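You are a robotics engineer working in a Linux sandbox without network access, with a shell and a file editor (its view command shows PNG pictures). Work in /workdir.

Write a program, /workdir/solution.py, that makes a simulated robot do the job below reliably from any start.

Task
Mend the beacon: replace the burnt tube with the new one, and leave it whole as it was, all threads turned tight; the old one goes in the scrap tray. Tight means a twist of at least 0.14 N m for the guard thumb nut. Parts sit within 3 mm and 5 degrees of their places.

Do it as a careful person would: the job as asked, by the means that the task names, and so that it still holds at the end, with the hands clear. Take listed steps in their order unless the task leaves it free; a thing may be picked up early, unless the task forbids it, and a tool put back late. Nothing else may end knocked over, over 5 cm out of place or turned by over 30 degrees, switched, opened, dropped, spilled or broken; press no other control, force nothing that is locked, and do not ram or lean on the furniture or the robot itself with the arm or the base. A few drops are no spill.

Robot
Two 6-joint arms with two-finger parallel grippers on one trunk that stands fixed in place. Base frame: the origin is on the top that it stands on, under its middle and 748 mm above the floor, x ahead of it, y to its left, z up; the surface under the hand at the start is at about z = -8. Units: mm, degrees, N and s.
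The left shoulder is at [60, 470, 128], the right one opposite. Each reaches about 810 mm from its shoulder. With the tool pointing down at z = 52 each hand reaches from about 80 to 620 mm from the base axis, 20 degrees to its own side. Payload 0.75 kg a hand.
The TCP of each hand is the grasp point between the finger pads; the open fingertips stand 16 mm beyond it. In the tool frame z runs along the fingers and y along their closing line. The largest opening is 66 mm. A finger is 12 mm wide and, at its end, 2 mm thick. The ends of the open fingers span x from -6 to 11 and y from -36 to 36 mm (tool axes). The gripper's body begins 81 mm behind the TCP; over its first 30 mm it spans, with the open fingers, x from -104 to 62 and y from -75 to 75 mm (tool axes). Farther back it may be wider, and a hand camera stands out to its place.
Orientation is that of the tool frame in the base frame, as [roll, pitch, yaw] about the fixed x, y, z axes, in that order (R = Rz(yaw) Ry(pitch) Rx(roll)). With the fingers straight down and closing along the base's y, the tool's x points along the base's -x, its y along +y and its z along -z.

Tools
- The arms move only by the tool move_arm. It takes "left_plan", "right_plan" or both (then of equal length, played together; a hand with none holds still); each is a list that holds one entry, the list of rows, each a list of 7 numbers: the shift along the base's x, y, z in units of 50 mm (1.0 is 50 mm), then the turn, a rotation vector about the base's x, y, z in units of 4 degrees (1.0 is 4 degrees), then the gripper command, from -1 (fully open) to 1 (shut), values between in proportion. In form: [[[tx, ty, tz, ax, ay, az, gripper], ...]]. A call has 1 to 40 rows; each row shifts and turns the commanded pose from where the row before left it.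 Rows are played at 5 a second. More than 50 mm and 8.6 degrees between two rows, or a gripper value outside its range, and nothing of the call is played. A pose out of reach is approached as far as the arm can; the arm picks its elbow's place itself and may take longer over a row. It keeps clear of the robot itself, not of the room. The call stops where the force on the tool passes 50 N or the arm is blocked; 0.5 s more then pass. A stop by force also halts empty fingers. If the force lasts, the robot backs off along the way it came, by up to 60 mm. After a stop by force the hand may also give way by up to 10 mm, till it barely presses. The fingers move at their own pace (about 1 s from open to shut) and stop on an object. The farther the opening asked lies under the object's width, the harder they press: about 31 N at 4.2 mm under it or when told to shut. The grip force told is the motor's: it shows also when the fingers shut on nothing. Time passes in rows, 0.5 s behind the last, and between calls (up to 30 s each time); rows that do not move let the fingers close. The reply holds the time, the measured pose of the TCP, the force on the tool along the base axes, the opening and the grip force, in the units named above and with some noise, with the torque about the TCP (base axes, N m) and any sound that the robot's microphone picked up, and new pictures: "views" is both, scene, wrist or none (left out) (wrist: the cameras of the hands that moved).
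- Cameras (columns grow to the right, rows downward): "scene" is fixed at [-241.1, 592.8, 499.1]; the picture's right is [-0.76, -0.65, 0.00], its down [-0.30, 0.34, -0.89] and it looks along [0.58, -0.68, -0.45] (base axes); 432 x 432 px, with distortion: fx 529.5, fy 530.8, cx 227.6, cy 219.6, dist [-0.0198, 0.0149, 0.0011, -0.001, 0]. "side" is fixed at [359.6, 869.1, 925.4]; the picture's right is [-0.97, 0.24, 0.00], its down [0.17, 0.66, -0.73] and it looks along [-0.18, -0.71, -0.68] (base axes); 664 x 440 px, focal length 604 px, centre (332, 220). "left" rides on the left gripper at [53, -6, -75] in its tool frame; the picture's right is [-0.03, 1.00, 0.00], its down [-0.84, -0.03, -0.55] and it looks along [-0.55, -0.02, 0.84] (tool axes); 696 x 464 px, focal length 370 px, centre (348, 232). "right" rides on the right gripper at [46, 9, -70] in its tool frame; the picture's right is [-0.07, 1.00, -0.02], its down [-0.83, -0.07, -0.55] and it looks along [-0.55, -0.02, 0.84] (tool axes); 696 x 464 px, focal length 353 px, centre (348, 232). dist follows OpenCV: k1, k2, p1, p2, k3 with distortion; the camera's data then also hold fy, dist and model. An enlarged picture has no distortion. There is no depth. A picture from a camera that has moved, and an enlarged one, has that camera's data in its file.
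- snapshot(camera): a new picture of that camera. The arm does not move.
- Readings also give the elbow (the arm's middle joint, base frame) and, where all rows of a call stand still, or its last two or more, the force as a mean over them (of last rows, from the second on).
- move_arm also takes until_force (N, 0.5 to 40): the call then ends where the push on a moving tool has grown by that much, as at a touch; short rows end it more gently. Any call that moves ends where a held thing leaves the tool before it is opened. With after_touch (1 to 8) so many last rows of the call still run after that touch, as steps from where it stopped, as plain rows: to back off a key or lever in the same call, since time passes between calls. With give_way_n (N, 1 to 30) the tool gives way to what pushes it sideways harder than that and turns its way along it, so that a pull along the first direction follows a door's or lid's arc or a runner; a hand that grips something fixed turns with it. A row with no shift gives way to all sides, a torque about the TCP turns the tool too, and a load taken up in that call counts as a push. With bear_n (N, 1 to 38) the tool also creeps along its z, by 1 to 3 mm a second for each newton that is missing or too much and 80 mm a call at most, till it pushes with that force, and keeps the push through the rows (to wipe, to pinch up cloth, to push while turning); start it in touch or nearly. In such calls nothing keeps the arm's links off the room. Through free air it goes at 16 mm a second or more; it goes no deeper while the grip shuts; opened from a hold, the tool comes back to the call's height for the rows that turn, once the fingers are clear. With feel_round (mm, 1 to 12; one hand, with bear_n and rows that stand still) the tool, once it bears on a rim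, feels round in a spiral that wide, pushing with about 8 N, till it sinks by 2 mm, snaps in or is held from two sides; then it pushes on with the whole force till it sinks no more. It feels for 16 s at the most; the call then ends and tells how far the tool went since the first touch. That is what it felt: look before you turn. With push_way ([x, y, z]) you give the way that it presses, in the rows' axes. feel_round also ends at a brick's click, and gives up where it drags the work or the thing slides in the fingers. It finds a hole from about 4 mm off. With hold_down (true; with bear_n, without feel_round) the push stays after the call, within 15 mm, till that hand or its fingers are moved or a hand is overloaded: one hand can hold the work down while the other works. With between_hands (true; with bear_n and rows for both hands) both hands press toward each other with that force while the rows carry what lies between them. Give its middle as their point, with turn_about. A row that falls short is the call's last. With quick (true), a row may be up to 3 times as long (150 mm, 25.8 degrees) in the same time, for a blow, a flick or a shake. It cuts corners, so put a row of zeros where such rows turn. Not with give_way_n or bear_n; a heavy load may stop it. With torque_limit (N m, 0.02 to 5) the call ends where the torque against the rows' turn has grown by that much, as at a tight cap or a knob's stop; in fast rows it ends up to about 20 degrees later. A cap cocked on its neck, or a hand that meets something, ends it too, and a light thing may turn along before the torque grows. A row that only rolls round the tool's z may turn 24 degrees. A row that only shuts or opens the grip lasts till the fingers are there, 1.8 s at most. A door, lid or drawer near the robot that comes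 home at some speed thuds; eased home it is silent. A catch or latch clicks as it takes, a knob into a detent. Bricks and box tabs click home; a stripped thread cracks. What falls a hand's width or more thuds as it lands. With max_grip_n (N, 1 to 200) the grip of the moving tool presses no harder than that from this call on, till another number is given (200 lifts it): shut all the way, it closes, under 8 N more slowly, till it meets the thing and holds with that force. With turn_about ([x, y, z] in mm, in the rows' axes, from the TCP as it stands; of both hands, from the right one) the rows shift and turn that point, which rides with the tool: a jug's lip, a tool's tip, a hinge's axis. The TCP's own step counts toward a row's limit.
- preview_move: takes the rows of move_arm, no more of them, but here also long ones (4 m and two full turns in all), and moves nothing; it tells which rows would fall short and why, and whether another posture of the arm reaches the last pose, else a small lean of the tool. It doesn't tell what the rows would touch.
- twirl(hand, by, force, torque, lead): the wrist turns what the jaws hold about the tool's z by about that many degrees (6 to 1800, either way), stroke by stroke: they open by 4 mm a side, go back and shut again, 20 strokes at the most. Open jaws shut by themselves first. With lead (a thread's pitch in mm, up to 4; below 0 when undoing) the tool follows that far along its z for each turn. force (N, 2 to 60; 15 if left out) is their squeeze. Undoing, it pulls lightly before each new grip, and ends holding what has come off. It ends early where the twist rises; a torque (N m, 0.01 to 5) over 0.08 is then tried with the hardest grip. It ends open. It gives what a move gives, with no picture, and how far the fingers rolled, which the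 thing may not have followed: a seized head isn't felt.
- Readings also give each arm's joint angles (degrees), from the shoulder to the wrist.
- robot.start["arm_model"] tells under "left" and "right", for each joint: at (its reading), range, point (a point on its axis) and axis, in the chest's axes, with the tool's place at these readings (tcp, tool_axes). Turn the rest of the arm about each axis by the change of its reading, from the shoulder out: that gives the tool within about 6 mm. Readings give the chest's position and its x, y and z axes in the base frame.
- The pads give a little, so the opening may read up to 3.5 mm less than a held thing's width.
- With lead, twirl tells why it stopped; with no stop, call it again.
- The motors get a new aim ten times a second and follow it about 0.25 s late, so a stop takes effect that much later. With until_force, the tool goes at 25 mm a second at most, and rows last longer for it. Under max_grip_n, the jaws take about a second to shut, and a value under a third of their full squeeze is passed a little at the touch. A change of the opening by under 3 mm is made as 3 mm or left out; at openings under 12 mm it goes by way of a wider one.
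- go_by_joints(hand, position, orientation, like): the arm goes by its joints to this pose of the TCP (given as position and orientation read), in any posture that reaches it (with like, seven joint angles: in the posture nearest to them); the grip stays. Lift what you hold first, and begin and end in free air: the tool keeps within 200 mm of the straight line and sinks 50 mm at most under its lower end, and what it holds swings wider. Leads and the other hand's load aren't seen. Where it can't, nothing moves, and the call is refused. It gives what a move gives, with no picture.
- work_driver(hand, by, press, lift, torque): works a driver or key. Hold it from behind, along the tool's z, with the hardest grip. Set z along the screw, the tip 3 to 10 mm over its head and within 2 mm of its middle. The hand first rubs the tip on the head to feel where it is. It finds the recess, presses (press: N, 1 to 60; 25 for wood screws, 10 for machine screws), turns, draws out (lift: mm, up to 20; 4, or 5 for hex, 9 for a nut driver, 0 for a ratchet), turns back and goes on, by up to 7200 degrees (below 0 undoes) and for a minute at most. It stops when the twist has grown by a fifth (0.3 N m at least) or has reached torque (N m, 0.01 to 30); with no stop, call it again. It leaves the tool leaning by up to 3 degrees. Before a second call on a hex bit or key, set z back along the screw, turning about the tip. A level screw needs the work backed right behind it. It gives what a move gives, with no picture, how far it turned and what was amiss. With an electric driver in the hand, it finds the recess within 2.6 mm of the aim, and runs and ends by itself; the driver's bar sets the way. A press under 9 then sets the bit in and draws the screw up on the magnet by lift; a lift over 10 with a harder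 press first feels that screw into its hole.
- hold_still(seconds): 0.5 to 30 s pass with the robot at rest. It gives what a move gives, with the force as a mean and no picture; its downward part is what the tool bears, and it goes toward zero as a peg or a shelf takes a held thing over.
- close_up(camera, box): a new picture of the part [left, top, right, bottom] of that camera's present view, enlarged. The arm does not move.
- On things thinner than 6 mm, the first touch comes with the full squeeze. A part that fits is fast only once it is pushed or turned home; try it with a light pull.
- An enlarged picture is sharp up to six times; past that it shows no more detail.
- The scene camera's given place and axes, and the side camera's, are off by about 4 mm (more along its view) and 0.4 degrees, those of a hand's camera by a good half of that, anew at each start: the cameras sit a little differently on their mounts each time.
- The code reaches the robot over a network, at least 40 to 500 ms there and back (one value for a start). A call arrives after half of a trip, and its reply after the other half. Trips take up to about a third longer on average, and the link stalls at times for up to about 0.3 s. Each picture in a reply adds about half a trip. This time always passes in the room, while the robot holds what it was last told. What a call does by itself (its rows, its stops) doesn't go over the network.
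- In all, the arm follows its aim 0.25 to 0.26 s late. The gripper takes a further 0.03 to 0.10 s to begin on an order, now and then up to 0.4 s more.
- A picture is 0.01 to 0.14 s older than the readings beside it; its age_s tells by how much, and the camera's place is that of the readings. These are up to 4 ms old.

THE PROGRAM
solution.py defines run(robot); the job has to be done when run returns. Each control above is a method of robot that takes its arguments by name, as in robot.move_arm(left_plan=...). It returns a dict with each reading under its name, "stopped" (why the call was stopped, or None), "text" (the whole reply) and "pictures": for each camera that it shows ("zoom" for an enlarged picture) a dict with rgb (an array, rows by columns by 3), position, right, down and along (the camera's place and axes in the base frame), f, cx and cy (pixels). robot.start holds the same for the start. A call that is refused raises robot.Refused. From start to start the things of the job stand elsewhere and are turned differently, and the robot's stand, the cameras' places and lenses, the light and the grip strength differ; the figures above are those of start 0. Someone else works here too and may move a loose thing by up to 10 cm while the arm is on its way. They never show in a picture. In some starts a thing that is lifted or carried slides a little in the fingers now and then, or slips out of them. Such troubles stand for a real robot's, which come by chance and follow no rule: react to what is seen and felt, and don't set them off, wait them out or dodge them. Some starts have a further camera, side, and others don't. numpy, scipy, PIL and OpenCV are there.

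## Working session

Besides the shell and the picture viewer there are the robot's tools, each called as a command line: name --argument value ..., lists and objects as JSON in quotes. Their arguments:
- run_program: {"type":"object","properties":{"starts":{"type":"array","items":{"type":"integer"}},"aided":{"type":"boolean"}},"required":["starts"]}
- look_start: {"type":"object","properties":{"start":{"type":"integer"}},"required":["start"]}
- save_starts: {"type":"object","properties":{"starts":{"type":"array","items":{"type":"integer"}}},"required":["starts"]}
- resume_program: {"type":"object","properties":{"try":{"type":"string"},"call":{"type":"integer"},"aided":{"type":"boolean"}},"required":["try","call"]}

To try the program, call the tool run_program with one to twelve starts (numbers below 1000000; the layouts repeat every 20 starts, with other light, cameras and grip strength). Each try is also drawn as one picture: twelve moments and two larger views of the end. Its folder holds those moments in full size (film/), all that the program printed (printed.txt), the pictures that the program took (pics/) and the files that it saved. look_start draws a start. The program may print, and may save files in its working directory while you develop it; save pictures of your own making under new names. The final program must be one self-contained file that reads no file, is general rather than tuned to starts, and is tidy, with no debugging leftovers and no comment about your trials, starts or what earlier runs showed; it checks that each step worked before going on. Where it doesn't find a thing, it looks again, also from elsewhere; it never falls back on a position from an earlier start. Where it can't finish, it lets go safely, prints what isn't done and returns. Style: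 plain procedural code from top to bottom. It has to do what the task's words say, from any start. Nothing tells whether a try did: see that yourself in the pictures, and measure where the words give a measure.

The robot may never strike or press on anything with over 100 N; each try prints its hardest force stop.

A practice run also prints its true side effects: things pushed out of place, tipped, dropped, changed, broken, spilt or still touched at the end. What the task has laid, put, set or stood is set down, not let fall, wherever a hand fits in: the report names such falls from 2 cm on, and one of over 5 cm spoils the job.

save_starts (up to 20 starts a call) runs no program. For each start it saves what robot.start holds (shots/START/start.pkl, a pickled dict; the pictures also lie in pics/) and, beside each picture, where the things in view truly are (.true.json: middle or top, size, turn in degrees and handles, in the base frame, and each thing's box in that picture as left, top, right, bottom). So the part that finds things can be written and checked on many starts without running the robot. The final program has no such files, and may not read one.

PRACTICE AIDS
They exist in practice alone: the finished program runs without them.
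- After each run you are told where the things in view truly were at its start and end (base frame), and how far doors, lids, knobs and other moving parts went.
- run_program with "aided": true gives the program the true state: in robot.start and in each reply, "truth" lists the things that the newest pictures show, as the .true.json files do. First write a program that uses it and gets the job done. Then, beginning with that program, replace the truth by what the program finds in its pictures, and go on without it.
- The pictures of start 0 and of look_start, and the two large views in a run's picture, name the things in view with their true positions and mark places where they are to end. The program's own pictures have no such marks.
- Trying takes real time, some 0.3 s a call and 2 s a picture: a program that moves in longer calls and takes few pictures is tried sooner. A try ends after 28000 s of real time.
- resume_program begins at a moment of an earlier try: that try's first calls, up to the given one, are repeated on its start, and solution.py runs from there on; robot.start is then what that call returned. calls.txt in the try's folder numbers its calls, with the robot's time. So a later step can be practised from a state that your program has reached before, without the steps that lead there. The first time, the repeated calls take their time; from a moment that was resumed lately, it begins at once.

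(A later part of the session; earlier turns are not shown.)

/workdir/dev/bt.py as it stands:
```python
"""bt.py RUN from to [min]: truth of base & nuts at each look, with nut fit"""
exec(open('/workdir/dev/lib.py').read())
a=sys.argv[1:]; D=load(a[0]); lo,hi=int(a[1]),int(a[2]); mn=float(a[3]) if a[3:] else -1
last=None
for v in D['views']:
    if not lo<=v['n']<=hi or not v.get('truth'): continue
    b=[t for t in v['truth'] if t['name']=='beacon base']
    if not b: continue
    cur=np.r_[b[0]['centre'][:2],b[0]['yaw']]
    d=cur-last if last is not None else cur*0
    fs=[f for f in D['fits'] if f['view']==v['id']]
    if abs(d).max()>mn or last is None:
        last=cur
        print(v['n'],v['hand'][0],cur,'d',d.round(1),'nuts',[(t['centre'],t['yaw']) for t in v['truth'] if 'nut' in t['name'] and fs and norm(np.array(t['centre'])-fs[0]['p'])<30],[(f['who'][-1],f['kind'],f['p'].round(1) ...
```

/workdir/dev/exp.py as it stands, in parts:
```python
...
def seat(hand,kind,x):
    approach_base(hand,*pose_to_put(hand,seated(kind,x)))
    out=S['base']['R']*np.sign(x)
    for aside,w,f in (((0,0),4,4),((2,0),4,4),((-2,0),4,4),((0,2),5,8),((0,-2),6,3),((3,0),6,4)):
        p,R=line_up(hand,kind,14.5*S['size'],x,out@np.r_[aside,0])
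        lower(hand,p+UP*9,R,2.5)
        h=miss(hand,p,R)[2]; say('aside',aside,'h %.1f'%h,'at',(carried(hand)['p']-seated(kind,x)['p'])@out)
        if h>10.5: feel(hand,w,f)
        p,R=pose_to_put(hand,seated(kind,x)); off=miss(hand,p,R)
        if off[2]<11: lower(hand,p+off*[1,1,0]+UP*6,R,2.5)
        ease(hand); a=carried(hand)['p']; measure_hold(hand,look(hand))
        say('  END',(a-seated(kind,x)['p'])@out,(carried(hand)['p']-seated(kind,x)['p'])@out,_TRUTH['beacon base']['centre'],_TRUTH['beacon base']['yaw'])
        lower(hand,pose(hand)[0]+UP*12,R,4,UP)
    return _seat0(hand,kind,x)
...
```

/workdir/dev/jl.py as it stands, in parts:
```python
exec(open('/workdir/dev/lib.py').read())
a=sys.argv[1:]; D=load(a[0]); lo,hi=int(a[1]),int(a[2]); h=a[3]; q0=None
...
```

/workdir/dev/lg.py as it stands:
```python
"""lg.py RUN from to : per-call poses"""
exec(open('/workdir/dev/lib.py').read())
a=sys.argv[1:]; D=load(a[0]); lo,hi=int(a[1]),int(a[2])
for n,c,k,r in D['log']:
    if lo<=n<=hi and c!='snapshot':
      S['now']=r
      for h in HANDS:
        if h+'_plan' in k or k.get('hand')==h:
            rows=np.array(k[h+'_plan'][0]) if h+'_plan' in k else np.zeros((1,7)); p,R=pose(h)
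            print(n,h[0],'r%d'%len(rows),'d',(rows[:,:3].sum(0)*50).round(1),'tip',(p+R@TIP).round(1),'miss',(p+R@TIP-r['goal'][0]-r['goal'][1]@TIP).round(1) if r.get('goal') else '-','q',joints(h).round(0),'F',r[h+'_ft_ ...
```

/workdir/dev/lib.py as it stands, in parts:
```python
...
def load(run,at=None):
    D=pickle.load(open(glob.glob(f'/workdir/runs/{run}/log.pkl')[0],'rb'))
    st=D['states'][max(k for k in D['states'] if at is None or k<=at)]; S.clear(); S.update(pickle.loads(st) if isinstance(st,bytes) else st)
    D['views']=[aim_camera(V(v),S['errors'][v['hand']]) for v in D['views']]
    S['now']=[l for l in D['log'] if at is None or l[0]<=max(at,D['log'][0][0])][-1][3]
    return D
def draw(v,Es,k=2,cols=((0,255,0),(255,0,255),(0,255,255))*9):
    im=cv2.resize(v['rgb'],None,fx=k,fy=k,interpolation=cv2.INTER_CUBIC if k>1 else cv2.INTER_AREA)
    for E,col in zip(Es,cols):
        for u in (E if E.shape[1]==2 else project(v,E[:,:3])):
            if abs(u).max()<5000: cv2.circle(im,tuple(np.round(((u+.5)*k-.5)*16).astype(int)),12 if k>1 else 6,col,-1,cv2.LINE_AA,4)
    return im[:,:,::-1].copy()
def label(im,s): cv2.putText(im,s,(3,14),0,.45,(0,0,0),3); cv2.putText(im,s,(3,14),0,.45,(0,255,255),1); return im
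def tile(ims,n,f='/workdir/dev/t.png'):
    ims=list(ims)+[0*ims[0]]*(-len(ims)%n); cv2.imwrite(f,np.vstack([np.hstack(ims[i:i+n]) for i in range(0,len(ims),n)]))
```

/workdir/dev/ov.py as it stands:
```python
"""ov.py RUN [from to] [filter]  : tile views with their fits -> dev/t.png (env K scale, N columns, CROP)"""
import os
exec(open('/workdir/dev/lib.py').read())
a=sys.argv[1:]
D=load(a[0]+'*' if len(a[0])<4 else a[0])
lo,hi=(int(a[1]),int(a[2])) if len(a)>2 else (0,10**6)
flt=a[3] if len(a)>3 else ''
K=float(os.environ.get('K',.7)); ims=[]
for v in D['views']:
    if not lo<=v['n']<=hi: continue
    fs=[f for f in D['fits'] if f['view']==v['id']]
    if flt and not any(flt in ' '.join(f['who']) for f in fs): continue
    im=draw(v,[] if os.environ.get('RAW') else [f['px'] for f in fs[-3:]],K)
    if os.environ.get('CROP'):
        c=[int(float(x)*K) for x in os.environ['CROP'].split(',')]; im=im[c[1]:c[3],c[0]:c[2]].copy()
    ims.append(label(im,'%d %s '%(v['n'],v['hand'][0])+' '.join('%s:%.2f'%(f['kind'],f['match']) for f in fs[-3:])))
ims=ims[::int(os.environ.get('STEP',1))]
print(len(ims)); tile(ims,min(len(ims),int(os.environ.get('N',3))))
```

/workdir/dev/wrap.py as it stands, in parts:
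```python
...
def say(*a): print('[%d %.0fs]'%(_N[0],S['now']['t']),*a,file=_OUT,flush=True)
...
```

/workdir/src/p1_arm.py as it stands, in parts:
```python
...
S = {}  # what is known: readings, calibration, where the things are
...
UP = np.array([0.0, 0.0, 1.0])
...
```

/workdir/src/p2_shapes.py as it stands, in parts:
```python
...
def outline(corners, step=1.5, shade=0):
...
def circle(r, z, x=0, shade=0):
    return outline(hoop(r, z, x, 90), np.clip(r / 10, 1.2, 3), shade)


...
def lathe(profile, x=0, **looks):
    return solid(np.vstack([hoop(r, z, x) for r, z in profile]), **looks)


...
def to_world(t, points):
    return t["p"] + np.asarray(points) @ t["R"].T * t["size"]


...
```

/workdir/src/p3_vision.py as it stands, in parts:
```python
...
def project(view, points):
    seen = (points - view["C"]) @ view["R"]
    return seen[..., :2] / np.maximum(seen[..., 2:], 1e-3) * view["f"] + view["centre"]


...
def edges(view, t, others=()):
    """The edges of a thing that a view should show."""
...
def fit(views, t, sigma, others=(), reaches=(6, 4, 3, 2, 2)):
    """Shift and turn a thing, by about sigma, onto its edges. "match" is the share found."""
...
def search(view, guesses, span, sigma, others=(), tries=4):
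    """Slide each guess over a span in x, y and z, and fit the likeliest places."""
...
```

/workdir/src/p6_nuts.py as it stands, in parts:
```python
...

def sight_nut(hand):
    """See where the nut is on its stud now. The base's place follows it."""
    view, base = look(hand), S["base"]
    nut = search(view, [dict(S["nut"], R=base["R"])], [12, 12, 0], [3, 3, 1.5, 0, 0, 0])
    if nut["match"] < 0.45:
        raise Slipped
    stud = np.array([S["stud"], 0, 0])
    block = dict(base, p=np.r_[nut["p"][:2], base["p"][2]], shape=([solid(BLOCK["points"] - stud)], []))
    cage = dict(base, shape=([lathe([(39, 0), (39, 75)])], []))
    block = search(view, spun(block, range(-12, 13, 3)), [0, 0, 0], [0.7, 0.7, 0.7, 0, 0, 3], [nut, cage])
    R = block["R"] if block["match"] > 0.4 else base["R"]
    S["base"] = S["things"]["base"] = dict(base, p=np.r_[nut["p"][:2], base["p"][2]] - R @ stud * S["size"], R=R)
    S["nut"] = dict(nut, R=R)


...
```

```bash
cd /workdir && for s in 0 2; do echo == $s; grep -v 'MARK\|!\| F \[' runs/033_start$s/say.txt | sed 's/ t: .*//; s/<nut[^>]*>//' | cut -c1-130; cat runs/033_start$s/printed.txt | head -3; done
```

```text
== 0
[52 110s]   look_round() -> None
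[52 110s]   choose_stance(60) -> right
[55 127s]   sight_on_beacon(right nut 60) -> 
[73 156s]   wrench(right -1) -> False
[109 310s]   spin(right -1 (30.17 31.18 32.24)) -> 5.36
[121 324s]   lift_nut(right first nut) -> True
[121 324s]   turn_off(right first nut ) -> True
[137 346s]   take_off(right first nut 60) -> None
[137 346s]   choose_stance(60) -> right
[157 373s] aside (0, 0) h 9.0 at [-0.26  0.06  8.98]
[160 376s]   END [-0.8  -0.44  5.16] [-1.09 -0.58  5.61] [240.0, 83.0, 19.0] -83.0
[178 399s] aside (2, 0) h 13.5 at [ 1.37  0.21 13.49]
[179 407s] feel 4 4 dt 7.7 [-0.95  2.09 -7.65]
[181 408s]   END [-0.8  -0.55  5.84] [-0.19 -0.39  6.45] [240.0, 83.0, 19.0] -83.0
[208 443s] aside (-2, 0) h 14.6 at [-3.29  0.97 14.64]
[209 447s] feel 4 4 dt 3.9 [-1.35 -2.8  -8.08]
[211 448s]   END [-0.63 -0.6   6.57] [-0.49 -0.99  6.6 ] [240.0, 83.0, 19.0] -83.0
[224 465s] aside (0, 2) h 14.1 at [-0.52  1.88 14.14]
[225 482s] feel 5 8 dt 17.1 [ 3.73 -6.36 -0.24]
[227 483s]   END [ 6.34  5.03 13.92] [ 6.36  5.1  14.11] [240.0, 83.0, 19.0] -83.0
[247 511s] aside (0, -2) h 14.2 at [ 1.12 -2.14 14.16]
[248 524s] feel 6 3 dt 12.6 [ 4.72 -4.49 -7.79]
[250 525s]   END [6.02 2.15 6.37] [5.92 1.57 6.2 ] [240.0, 83.0, 19.0] -83.0
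[264 543s] aside (3, 0) h 14.0 at [ 1.99  0.48 14.03]
[265 550s] feel 6 4 dt 7.1 [-1.35  2.76 -7.65]
[267 552s]   END [-0.88 -0.62  6.38] [-0.9  -0.19  6.51] [240.0, 83.0, 19.0] -83.0
[288 577s]   sink(right [249.42   5.73  48.48] A) -> 6.06
[295 586s]   sight_on_beacon(right nut 60) -> 
[295 586s]   put_on(right first nut 60) -> None
[297 588s]   sight_on_beacon(right nut 60) -> 
[348 774s]   spin(right 1 (-35.12 -34.14 -32.85)) -> 6.00
[355 786s]   wrench(right 1 0.22) -> True
[362 796s]   wrench(right 1 0.17) -> True
[366 801s]   turn_tight(right  (-35.12 -34.14 -32.85)) -> True
[366 801s]   screw_on(first nut) -> None
real 745.8864433765411 cpu 38.074231922
== 2
[52 95s]   look_round() -> None
[52 95s]   choose_stance(60) -> left
[55 107s]   sight_on_beacon(left nut 60) -> 
[73 129s]   wrench(left -1) -> False
[108 257s]   sight_on_beacon(left nut 60) -> 
[125 279s]   wrench(left -1) -> False
[134 286s]   spin(left -1 (40.08)) -> 0.23
[143 301s]   wrench(left -1) -> False
[152 308s]   spin(left -1 (40.08 40.20)) -> 0.18
[160 321s]   wrench(left -1) -> False
[173 356s]   spin(left -1 (40.08 40.20 39.98)) -> -0.24
[188 370s]   lift_nut(left first nut) -> False
[198 384s]   wrench(left 1) -> False
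[208 397s]   wrench(left -1) -> False
[220 409s]   find_base(left) -> None
[222 414s]   sight_on_beacon(left nut 60) -> 
[239 436s]   wrench(left -1) -> False
[247 443s]   spin(left -1 (40.24)) -> -0.07
[256 456s]   wrench(left -1) -> False
[270 507s]   spin(left -1 (40.24 40.18 40.14)) -> 0.04
[278 518s]   wrench(left -1) -> False
[296 570s]   spin(left -1 (40.24 40.18 40.14)) -> 0.02
[305 577s]   lift_nut(left first nut) -> True
[305 577s]   turn_off(left first nut ) -> True
[320 592s]   take_off(left first nut 60) -> None
[320 592s]   choose_stance(60) -> left
[360 634s] aside (0, 0) h 9.3 at [-0.4   0.47  9.28]
[364 637s]   END [-0.17  1.49  4.61] [-0.26  1.63  4.9 ] [80.0, 217.0, 25.0] -8.0
[382 653s] aside (2, 0) h 12.7 at [ 2.69 -1.38 12.72]
[383 659s] feel 4 4 dt 6.6 [-3.57  3.63 -8.69]
[385 660s]   END [-1.33  1.74  4.03] [-1.15  1.5   3.79] [80.0, 218.0, 25.0] -7.0
[403 676s] aside (-2, 0) h 8.3 at [-1.57 -0.19  8.29]
[407 678s]   END [-1.73  0.88  4.24] [-1.4   0.93  3.85] [79.0, 219.0, 25.0] -6.0
[421 690s] aside (0, 2) h 12.5 at [-0.15  1.08 12.5 ]
[422 707s] feel 5 8 dt 16.6 [ 13.02  -0.91 -14.41]
[424 708s]   END [12.88  1.93 -1.91] [13.09  2.01 -1.36] [79.0, 219.0, 25.0] -6.0
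[438 721s] aside (0, -2) h 12.0 at [ 0.09 -4.01 11.98]
[439 725s] feel 6 3 dt 3.9 [-0.86  2.91 -8.88]
[441 726s]   END [-1.16 -1.25  3.11] [-0.45 -1.54  3.87] [80.0, 219.0, 25.0] -6.0
[454 737s] aside (3, 0) h 12.3 at [ 3.57 -1.06 12.3 ]
[455 744s] feel 6 4 dt 7.3 [-4.7   3.27 -8.62]
[457 745s]   END [-1.53  1.54  3.68] [-1.27  1.79  3.67] [79.0, 220.0, 25.0] -5.0
[474 759s]   sink(left [133.32 219.22  56.4 ] A) -> 12.94
[491 774s]   sink(left [133.23 219.31  56.33] A) -> 12.56
[504 784s]   sink(left [134.2  219.21  56.19] A) -> 12.92
[524 802s]   sink(left [132.98 220.37  56.04] A) -> 12.45
[537 813s]   sink(left [131.89 219.26  56.1 ] A) -> 4.41
[544 820s]   sight_on_beacon(left nut 60) -> 
[544 820s]   put_on(left first nut 60) -> None
[546 821s]   sight_on_beacon(left nut 60) -> 
[599 1001s]   choose_stance(60) -> left
[602 1003s]   sight_on_beacon(left nut 60) -> 
[629 1065s]   spin(left 1 (-40.09 -39.58 -39.25)) -> 4.91
[635 1072s]   wrench(left 1 0.22) -> True
[642 1081s]   wrench(left 1 0.17) -> True
[646 1085s]   turn_tight(left  (-40.09 -39.58 -39.25)) -> True
[646 1085s]   screw_on(first nut) -> None
real 1251.3847835063934 cpu 54.923552201
```

```bash
cd /workdir && python dev/bt.py 033_start2 55 175 | sed 's/np.float64//g; s/sight_nut/sn/g' | cut -c1-190; python dev/lg.py 033_start2 74 104 | sed 's/ q .*F \[/ F [/' | cut -c1-170
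```

```text
55 l [157. 206. -96.] d [ 0.  0. -0.] nuts [] [('follow_base', 'base', [153.9, 207.7, 29.0], -95, 0.82), ('sight_on_beacon', 'nut', [149.1, 150.6, 36.4], -95, 0.95)]
59 l [157. 206. -96.] d [0. 0. 0.] nuts [([152.0, 148.0, 46.0], 144.0)] [('sn', 'nut', [148.7, 150.1, 35.7], -95, 0.83), ('sn', 'base', [148.8, 150.3, 28.9], -96, 0.57)]
66 l [157. 206. -96.] d [0. 0. 0.] nuts [([151.0, 148.0, 46.0], 146.0)] [('sn', 'nut', [148.6, 149.9, 35.5], -96, 0.84), ('sn', 'base', [148.6, 149.9, 29.0], -108, 0.0)]
74 l [155. 204. -96.] d [-2. -2.  0.] nuts [([149.0, 147.0, 46.0], 167.0)] [('sn', 'nut', [147.2, 148.8, 35.7], -96, 0.75), ('sn', 'base', [146.9, 149.5, 28.7], -95, 1.0)]
78 l [155. 204. -96.] d [0. 0. 0.] nuts [([149.0, 147.0, 46.0], 167.0)] [('sn', 'nut', [146.6, 149.0, 35.6], -95, 0.79), ('sn', 'base', [146.6, 149.0, 29.0], -107, 0.0)]
82 l [154. 205. -96.] d [-1.  1.  0.] nuts [([148.0, 148.0, 47.0], -114.0)] [('sn', 'nut', [145.0, 149.6, 36.5], -95, 0.81), ('sn', 'base', [145.0, 149.6, 29.0], -107, 0.0)]
87 l [154. 205. -97.] d [ 0.  0. -1.] nuts [([147.0, 148.0, 48.0], -33.0)] [('sn', 'nut', [144.3, 149.5, 37.5], -95, 0.77), ('sn', 'base', [144.3, 149.5, 29.0], -107, 0.0)]
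92 l [153. 205. -97.] d [-1.  0.  0.] nuts [([146.0, 148.0, 49.0], 37.0)] [('sn', 'nut', [143.2, 149.2, 38.9], -95, 0.82), ('sn', 'base', [143.2, 149.2, 29.0], -107, 0.0)]
96 l [154. 205. -97.] d [1. 0. 0.] nuts [([147.0, 148.0, 50.0], 77.0)] [('sn', 'nut', [143.6, 149.1, 39.7], -95, 0.78), ('sn', 'base', [143.6, 149.1, 29.0], -107, 0.0)]
103 l [146. 222. -91.] d [-8. 17.  6.] nuts [([145.0, 164.0, 50.0], -20.0)] [('sn', 'nut', [143.4, 161.0, 39.9], -95, 0.3)]
108 l [146. 222. -91.] d [0. 0. 0.] nuts [] [('follow_base', 'base', [147.6, 205.6, 29.0], -97, 0.22), ('follow_base', 'base', [142.6, 221.9, 28.9], -90, 0.5)]
112 l [146. 222. -91.] d [0. 0. 0.] nuts [([145.0, 164.0, 50.0], -31.0)] [('sn', 'nut', [142.5, 166.6, 40.6], -90, 0.75), ('sn', 'base', [142.4, 166.6, 28.9], -91, 0.65)]
118 l [146. 222. -91.] d [0. 0. 0.] nuts [([145.0, 164.0, 50.0], -30.0)] [('sn', 'nut', [141.8, 166.0, 40.2], -91, 0.81), ('sn', 'base', [141.8, 166.0, 28.9], -91, 0.0)]
126 l [135. 223. -81.] d [-11.   1.  10.] nuts [([144.0, 166.0, 50.0], -10.0)] [('sn', 'nut', [141.9, 168.0, 40.2], -91, 0.77), ('sn', 'base', [141.6, 168.4, 28.7], -80, 0.98)]
129 l [135. 223. -81.] d [0. 0. 0.] nuts [([144.0, 166.0, 50.0], -10.0)] [('sn', 'nut', [141.4, 167.7, 40.1], -80, 0.8), ('sn', 'base', [141.4, 167.7, 28.9], -92, 0.0)]
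134 l [135. 223. -80.] d [0. 0. 1.] nuts [([144.0, 166.0, 50.0], -11.0)] [('sn', 'nut', [141.9, 167.9, 40.3], -80, 0.72), ('sn', 'base', [141.6, 168.3, 28.7], -80, 0.99)]
135 l [135. 223. -80.] d [0. 0. 0.] nuts [([144.0, 166.0, 50.0], -11.0)] [('sn', 'nut', [141.9, 168.0, 40.3], -80, 0.73), ('sn', 'base', [141.6, 168.4, 28.7], -80, 0.99)]
144 l [124. 222. -71.] d [-11.  -1.   9.] nuts [([143.0, 168.0, 50.0], 1.0)] [('sn', 'nut', [141.2, 169.7, 40.2], -80, 0.78), ('sn', 'base', [140.6, 170.2, 28.6], -70, 0.98)]
147 l [124. 222. -71.] d [0. 0. 0.] nuts [([143.0, 168.0, 50.0], 1.0)] [('sn', 'nut', [140.4, 169.7, 40.2], -70, 0.81), ('sn', 'base', [140.4, 169.7, 28.9], -79, 0.0)]
152 l [123. 222. -70.] d [-1.  0.  1.] nuts [([143.0, 168.0, 50.0], 1.0)] [('sn', 'nut', [140.5, 169.9, 40.3], -70, 0.81), ('sn', 'base', [140.0, 170.4, 28.6], -69, 0.99)]
153 l [123. 222. -70.] d [0. 0. 0.] nuts [([143.0, 168.0, 50.0], 1.0)] [('sn', 'nut', [140.5, 169.9, 40.3], -69, 0.81), ('sn', 'base', [140.0, 170.4, 28.6], -69, 0.99)]
161 l [123. 222. -70.] d [0. 0. 0.] nuts [([143.0, 169.0, 50.0], 41.0)] [('sn', 'nut', [140.4, 170.2, 40.1], -69, 0.78), ('sn', 'base', [140.3, 170.5, 28.7], -69, 1.0)]
164 l [123. 222. -70.] d [0. 0. 0.] nuts [([143.0, 169.0, 50.0], 41.0)] [('sn', 'nut', [140.0, 170.1, 40.0], -69, 0.79), ('sn', 'base', [140.0, 170.1, 28.9], -78, 0.0)]
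169 l [124. 222. -70.] d [1. 0. 0.] nuts [([143.0, 169.0, 50.0], 120.0)] [('sn', 'nut', [140.0, 169.7, 39.9], -69, 0.82), ('sn', 'base', [140.0, 169.7, 28.9], -72, 0.0)]
173 l [ 85. 187. -18.] d [-39. -35.  52.] nuts [([139.0, 169.0, 50.0], -94.0)] [('sn', 'nut', [137.2, 171.0, 39.8], -69, 0.75), ('sn', 'base', [137.1, 171.0, 28.9], -71, 0.13)]
174 l [ 85. 187. -18.] d [0. 0. 0.] nuts [([139.0, 169.0, 50.0], -94.0)] [('sn', 'nut', [137.1, 171.0, 39.9], -69, 0.73), ('sn', 'base', [137.0, 171.1, 28.9], -71, 0.11)]
75 l r7 d [-0.2 -7.5  1.2] tip [147.6 150.1  41.8] miss [-0.9 -1.8  2.2] F [-0.9, 3.2, -0.6] T 0.12 w 28.5 0.0  
76 l r1 d [ 0.6  2.7 -0.9] tip [147.8 152.1  41.6] miss [-0.8  0.3 -0.3] F [-0.3, 3.0, -0.7] T -0.08 w 28.5 0.1  
77 l r1 d [-0.   2.7  1. ] tip [147.6 152.6  41.6] miss - F [1.7, -3.5, -0.6] T 0.0 w 28.5 0.0  
79 l r1 d [-0.1  0.4 -0. ] tip [147.4 152.9  41.1] miss - F [1.0, -4.3, -0.3] T 0.03 w 28.5 0.0  
80 l r36 d [0. 0. 0.] tip [147.5 153.2  41.1] miss - F [0.8, -3.4, 0.1] T 0.04 w 28.3 0.1  
81 l r36 d [0. 0. 0.] tip [147.5 154.2  41.2] miss - F [0.6, 0.8, -1.6] T 0.04 w 28.3 0.1  
83 l r1 d [-1.5 -2.5  2.2] tip [146.6 153.7  41.2] miss [ 0.3  1.1 -0. ] F [0.6, -0.6, -2.8] T 0.07 w 28.3 0.0  
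84 l r1 d [ 0.2  2.9 -2.7] tip [146.5 153.   41.1] miss - F [1.1, -2.5, -1.1] T 0.03 w 28.3 0.1  
85 l r36 d [0. 0. 0.] tip [147.5 154.   40.6] miss - F [1.4, -4.3, -0.1] T 0.06 w 29.2 0.0  
86 l r36 d [0. 0. 0.] tip [146.6 153.4  40.2] miss - F [0.1, -1.3, -1.2] T 0.08 w 28.5 0.0  
88 l r1 d [-0.7 -5.9  8.8] tip [145.2 152.2  44.3] miss [-0.5 -0.3  1. ] F [0.0, -0.8, -3.2] T 0.04 w 28.5 0.0  
89 l r2 d [-0.2  4.7 -6.3] tip [145.3 152.   44.8] miss - F [0.9, -3.2, 0.4] T 0.0 w 28.5 0.1  
90 l r36 d [0. 0. 0.] tip [145.1 153.1  43.4] miss - F [0.3, 0.4, 0.4] T 0.13 w 29.0 0.1  
91 l r36 d [0. 0. 0.] tip [145.4 153.   43.4] miss - F [-0.2, 0.0, -0.4] T 0.12 w 28.5 0.1  
93 l r1 d [ 0.2  0.8 -0.9] tip [145.5 152.6  43.4] miss - F [0.3, -2.2, 1.0] T 0.01 w 28.5 0.0  
94 l r36 d [0. 0. 0.] tip [146.1 152.6  43.1] miss - F [-0.3, -1.2, 0.7] T 0.07 w 29.4 0.0  
95 l r36 d [0. 0. 0.] tip [145.6 153.1  42.9] miss - F [0.3, -3.1, -1.1] T 0.03 w 28.5 0.1  
97 l r1 d [-2.4  2.3 -0.6] tip [144.8 154.5  41.9] miss [-0.7  2.5 -0.9] F [1.5, -5.0, -0.6] T -0.04 w 28.5 0.0  
98 l r1 d [ 2.  -8.8  8.9] tip [146.5 150.9  44.9] miss [ 1.1 -1.1 -0.6] F [0.7, -0.4, -3.4] T -0.09 w 28.5 0.1  
99 l r1 d [-2.   1.2 -0.7] tip [145.4 150.3  45.4] miss [-0.  -1.7  0.5] F [1.1, 1.3, -2.7] T 0.01 w 28.5 0.1  
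100 l r1 d [ 1.4  2.1 -4.2] tip [144.9 150.6  45.4] miss - F [-0.8, 2.3, -0.9] T -0.02 w 28.5 0.1  
101 l r36 d [0. 0. 0.] tip [145.3 150.1  44.6] miss - F [1.1, -6.0, -1.0] T 0.1 w 28.5 0.8  
102 l r36 d [0. 0. 0.] tip [144.9 148.9  46.4] miss - F [-0.4, -2.0, 1.4] T 0.07 w 28.8 0.7  
104 l r2 d [0. 0. 0.] tip [144.8 148.9  46.4] miss - F [0.3, -1.3, 1.5] T 0.04 w 28.5 0.2  
```

```bash
cd /workdir && K=0.55 N=4 python dev/ov.py 033_start2 58 108
```

```text
10
```

View /workdir/dev/t.png

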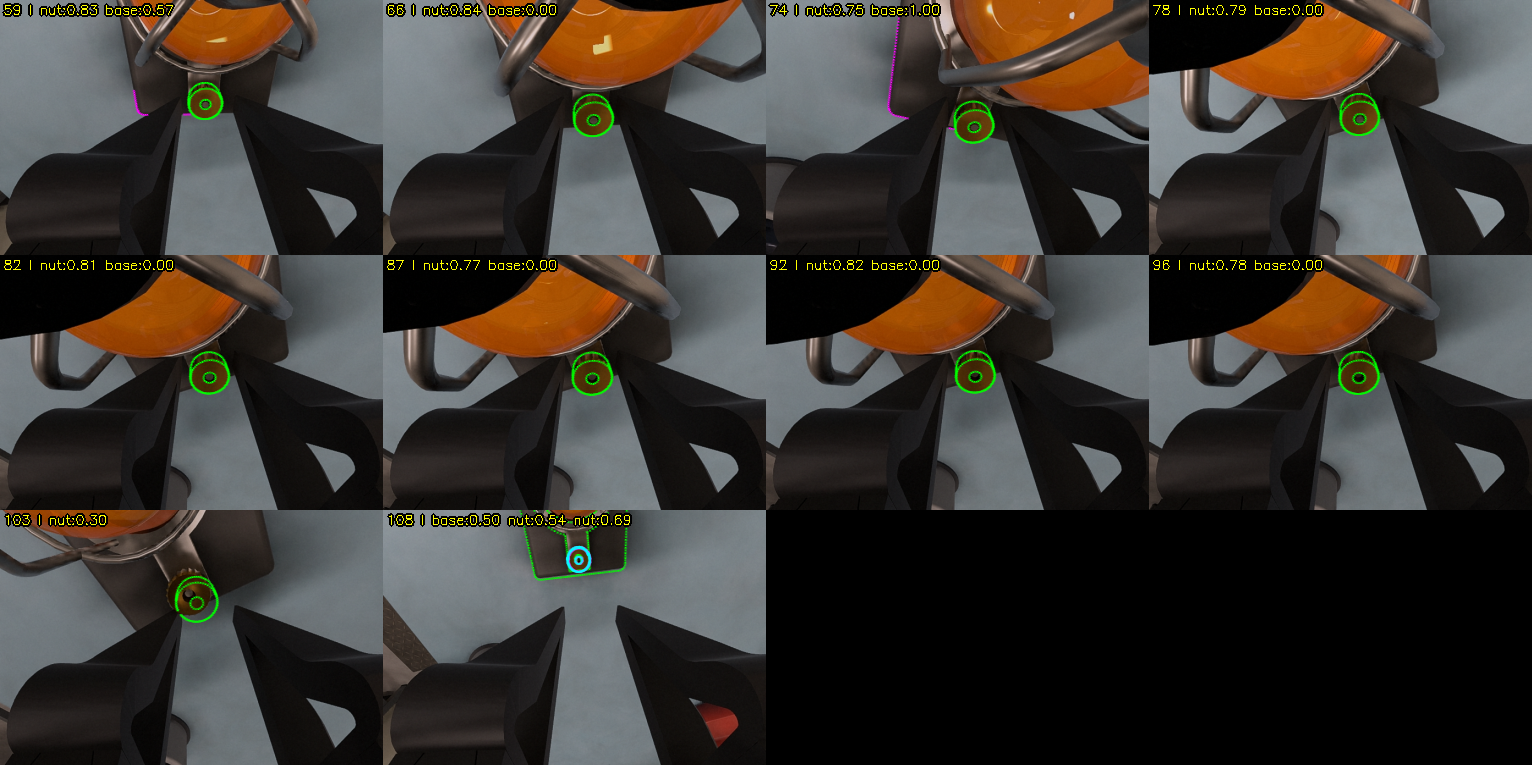

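```bash
cd /workdir && cat > dev/a.py <<'E'
exec(open('/workdir/dev/lib.py').read())
import re
ims=[]
for s in range(4):
    run='033_start%d'%s; D=load(run); print('start',s)
    ends=[int(m[1]) for m in re.finditer(r'\[(\d+) \d+s\]   END',open(f'runs/{run}/say.txt').read())]
    V={v['n']:v for v in D['views']}
    ap=[f for f in D['fits'] if 'approach_base' in f['who'] and 'seat' in f['who']][0]
    for e in ends:
        fe=[f for f in D['fits'] if f['n']==e and f['kind']=='nut'][0]
        nxt=[f for f in D['fits'] if f['n']>e and 'line_up' in f['who']]
        fn=[f for f in nxt if f['kind']=='nut'][0]; v=V[fn['n']]
        st=D['states'][fn['n']]; S.update(st); base=st['base']; h=v['hand']; hold=st['held'][h]
        ve=V[e]; true=ve['fingers']['p']+ve['fingers']['R']@hold['p']
        if true[2]-base['p'][2]>15 or true[2]-base['p'][2]<9: continue
        out=base['R']; rel=lambda p:((p-true)@out)[:2]
        stud=dict(base,p=to_world(base,[60,0,0]),shape=([lathe([(2.88,7.4),(2.88,20.4),(1.89,21.7)],step=.6)],[]))
        nut=dict(hold,p=v['fingers']['p']+v['fingers']['R']@hold['p'],R=v['fingers']['R']@hold['R'])
        b=search(v,[stud],[4,4,0],[3,3,0,0,0,0],[nut])
        tab=dict(stud,shape=([lathe([(2.95,7.4),(2.95,20.8),(2.2,22)],step=.6)],[circle(3.4,7.4),outline([[-15,10.72,7.4],[11.66,10.72,7.4],[11.66,-10.72,7.4],[-15,-10.72,7.4]],1.5)[:49]]))
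        c=fit([v],dict(tab,p=b['p']),[3,3,3,0,0,0],[nut])
        print(e,fn['n'],'base',rel(stud['p']),'m%.2f'%base['match'],'stud',rel(b['p']),'m%.2f'%b['match'],'tab',rel(c['p']),'dz %.1f m%.2f'%(c['p'][2]-stud['p'][2],c['match']),'hold',hold['p'],'m%.2f'%fn['match'],'end',rel(fe['p']))
        u=project(v,b['p']+UP*12).astype(int); K=5
        im=draw(v,[edges(v,b,[nut])[::2]],K); im=cv2.copyMakeBorder(im,200,200,200,200,0)
        ims.append(label(im[200+(u[1]-28)*K:200+(u[1]+28)*K,200+(u[0]-25)*K:200+(u[0]+25)*K].copy(),'%d %d'%(s,fn['n'])))
tile(ims[::2],5)
E
python dev/a.py
```

```text
start 0
160 166 base [2.75 0.37] m0.57 stud [2.6  0.19] m0.88 tab [2.72 0.22] dz 0.2 m0.70 hold [-0.8   0.03 20.27] m0.89 end [-0.02 -0.3 ]
181 187 base [ 1.01 -0.16] m0.52 stud [ 0.73 -0.33] m0.88 tab [ 0.81 -0.32] dz -0.2 m0.69 hold [-0.38 -0.05 19.18] m0.84 end [0.12 0.08]
211 217 base [ 0.94 -0.03] m0.53 stud [ 0.66 -0.15] m0.96 tab [ 0.93 -0.2 ] dz 0.3 m0.71 hold [-0.05  0.36 19.59] m0.85 end [-0.17  0.02]
250 256 base [1.93 0.12] m0.61 stud [1.56 0.01] m0.79 tab [1.62 1.  ] dz -0.7 m0.71 hold [-0.22  0.29 19.2 ] m0.92 end [ 0.04 -0.25]
267 276 base [2.02 0.14] m0.58 stud [ 1.67 -0.13] m0.85 tab [ 2.03 -0.12] dz 0.5 m0.72 hold [-0.26 -0.22 19.32] m0.84 end [ 0.04 -0.07]Traceback (most recent call last):
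  File "/workdir/dev/a.py", line 5, in <module>
    run='033_start%d'%s; D=load(run); print('start',s)
                           ~~~~^^^^^
  File "<string>", line 12, in load
TypeError: 'dict' object is not callable
```

View /workdir/dev/t.png

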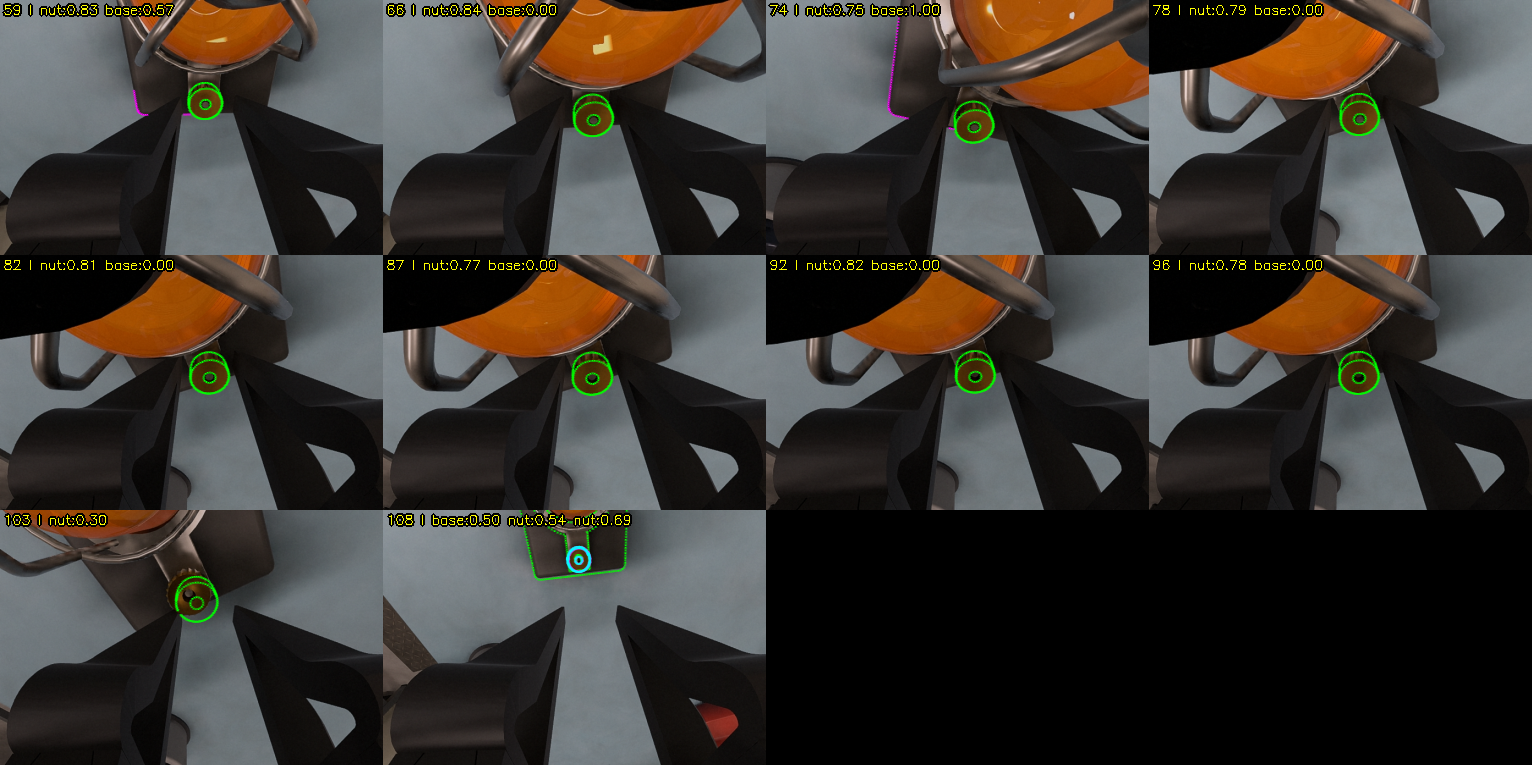

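```bash
cd /workdir && sed -i "s/    V={v/    VV={v/; s/v=V\[/v=VV[/; s/ve=V\[/ve=VV[/; s/nxt=\[f for f in D\['fits'\] if f\['n'\]>e and 'line_up' in f\['who'\]\]/nxt=[f for f in D['fits'] if f['n']<e and 'line_up' in f['who']][::-1]/" dev/a.py && python dev/a.py
```

```text
start 0
160 150 base [0.81 0.44] m0.56 stud [0.6  0.27] m0.87 tab [0.75 0.26] dz 0.1 m0.67 hold [-0.5   0.19 20.77] m0.86 end [-0.28 -0.14]
181 166 base [0.8  0.55] m0.57 stud [0.65 0.36] m0.88 tab [0.78 0.4 ] dz 0.2 m0.70 hold [-0.8   0.03 20.27] m0.89 end [0.61 0.16]
211 187 base [0.63 0.6 ] m0.52 stud [0.35 0.43] m0.88 tab [0.42 0.45] dz -0.2 m0.69 hold [-0.38 -0.05 19.18] m0.84 end [ 0.13 -0.39]
250 231 base [-5.99 -2.22] m0.63 stud [-2.9  -5.84] m0.00 tab [-2.88 -6.49] dz -0.1 m0.01 hold [-0.07 -0.04 19.2 ] m0.90 end [-0.09 -0.58]
267 256 base [0.89 0.61] m0.61 stud [0.52 0.5 ] m0.79 tab [0.58 1.49] dz -0.7 m0.71 hold [-0.22  0.29 19.2 ] m0.92 end [-0.01  0.44]
start 1
216 206 base [0.54 3.59] m0.60 stud [0.86 3.68] m0.78 tab [0.74 3.73] dz -0.5 m0.71 hold [ 0.54 -0.29 21.21] m0.87 end [0.21 0.24]
256 242 base [-2.19  4.87] m0.69 stud [-2.03  4.99] m0.85 tab [-2.04  5.04] dz -0.4 m0.71 hold [ 1.1  -0.28 19.64] m0.87 end [-0.29  0.45]
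286 262 base [ 0.16 -2.02] m0.58 stud [ 0.47 -1.83] m0.85 tab [ 0.19 -1.77] dz -1.0 m0.71 hold [ 0.78 -0.25 20.4 ] m0.87 end [-0.2   0.15]
312 292 base [0.07 2.16] m0.60 stud [0.31 2.33] m0.85 tab [0.04 2.47] dz -0.9 m0.71 hold [ 0.65 -0.42 20.09] m0.88 end [-0.13 -0.12]
332 318 base [ 1.81 -1.6 ] m0.63 stud [ 2.   -1.44] m0.82 tab [ 2.01 -1.41] dz -0.4 m0.69 hold [ 0.94 -0.31 20.01] m0.85 end [-0.67  0.05]
start 2
364 335 base [ 0.18 -1.49] m0.60 stud [ 0.38 -1.59] m0.93 tab [-1.05 -1.84] dz -2.8 m0.67 hold [ 0.38 -0.24 21.17] m0.82 end [-0.09  0.15]
385 369 base [ 1.31 -1.76] m0.61 stud [ 1.22 -1.98] m0.93 tab [ 0.01 -2.06] dz -2.3 m0.69 hold [-0.   -0.41 20.47] m0.84 end [ 0.18 -0.24]
407 391 base [ 1.7  -0.93] m0.66 stud [ 1.67 -1.15] m0.95 tab [ 1.64 -1.03] dz -0.5 m0.65 hold [ 0.21 -0.11 20.29] m0.83 end [0.33 0.04]
441 430 base [1.22 1.19] m0.69 stud [1.2  0.99] m0.82 tab [-0.36  0.79] dz -3.3 m0.73 hold [-0.65 -0.37 20.49] m0.89 end [ 0.69 -0.32]
457 446 base [ 1.46 -1.61] m0.73 stud [ 1.39 -1.74] m0.84 tab [ 0.05 -1.89] dz -3.3 m0.75 hold [-0.34 -0.19 20.04] m0.84 end [0.28 0.24]
start 3
149 139 base [0.26 0.3 ] m0.61 stud [0.49 0.08] m0.82 tab [-0.18  0.15] dz -0.2 m0.62 hold [ 0.24 -0.1  20.23] m0.92 end [-0.03  0.14]
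171 156 base [ 0.29 -0.18] m0.65 stud [ 0.56 -0.45] m0.91 tab [ 0.11 -0.36] dz 0.8 m0.67 hold [ 0.1  -0.03 19.73] m0.89 end [-0.11 -0.14]
193 178 base [-0.36 -0.22] m0.66 stud [-0.03 -0.49] m0.84 tab [-0.76 -0.38] dz -0.2 m0.63 hold [ 0.57 -0.19 19.22] m0.87 end [-0.93 -0.18]
223 199 base [1.03 0.7 ] m0.66 stud [1.15 0.44] m0.83 tab [0.28 0.59] dz 0.0 m0.59 hold [-0.47 -0.03 19.19] m0.88 end [0.42 0.12]
239 229 base [ 0.42 -0.13] m0.62 stud [ 0.44 -0.24] m0.73 tab [ 0.9  -0.37] dz 0.7 m0.65 hold [ 0.24 -0.23 19.23] m0.94 end [-0.41 -0.17]
280 246 base [ 0.6  -0.43] m0.66 stud [ 0.97 -0.66] m0.88 tab [ 0.79 -0.63] dz -0.2 m0.66 hold [ 0.3  -0.34 19.37] m0.93 end [ 0.06 -0.17]
```

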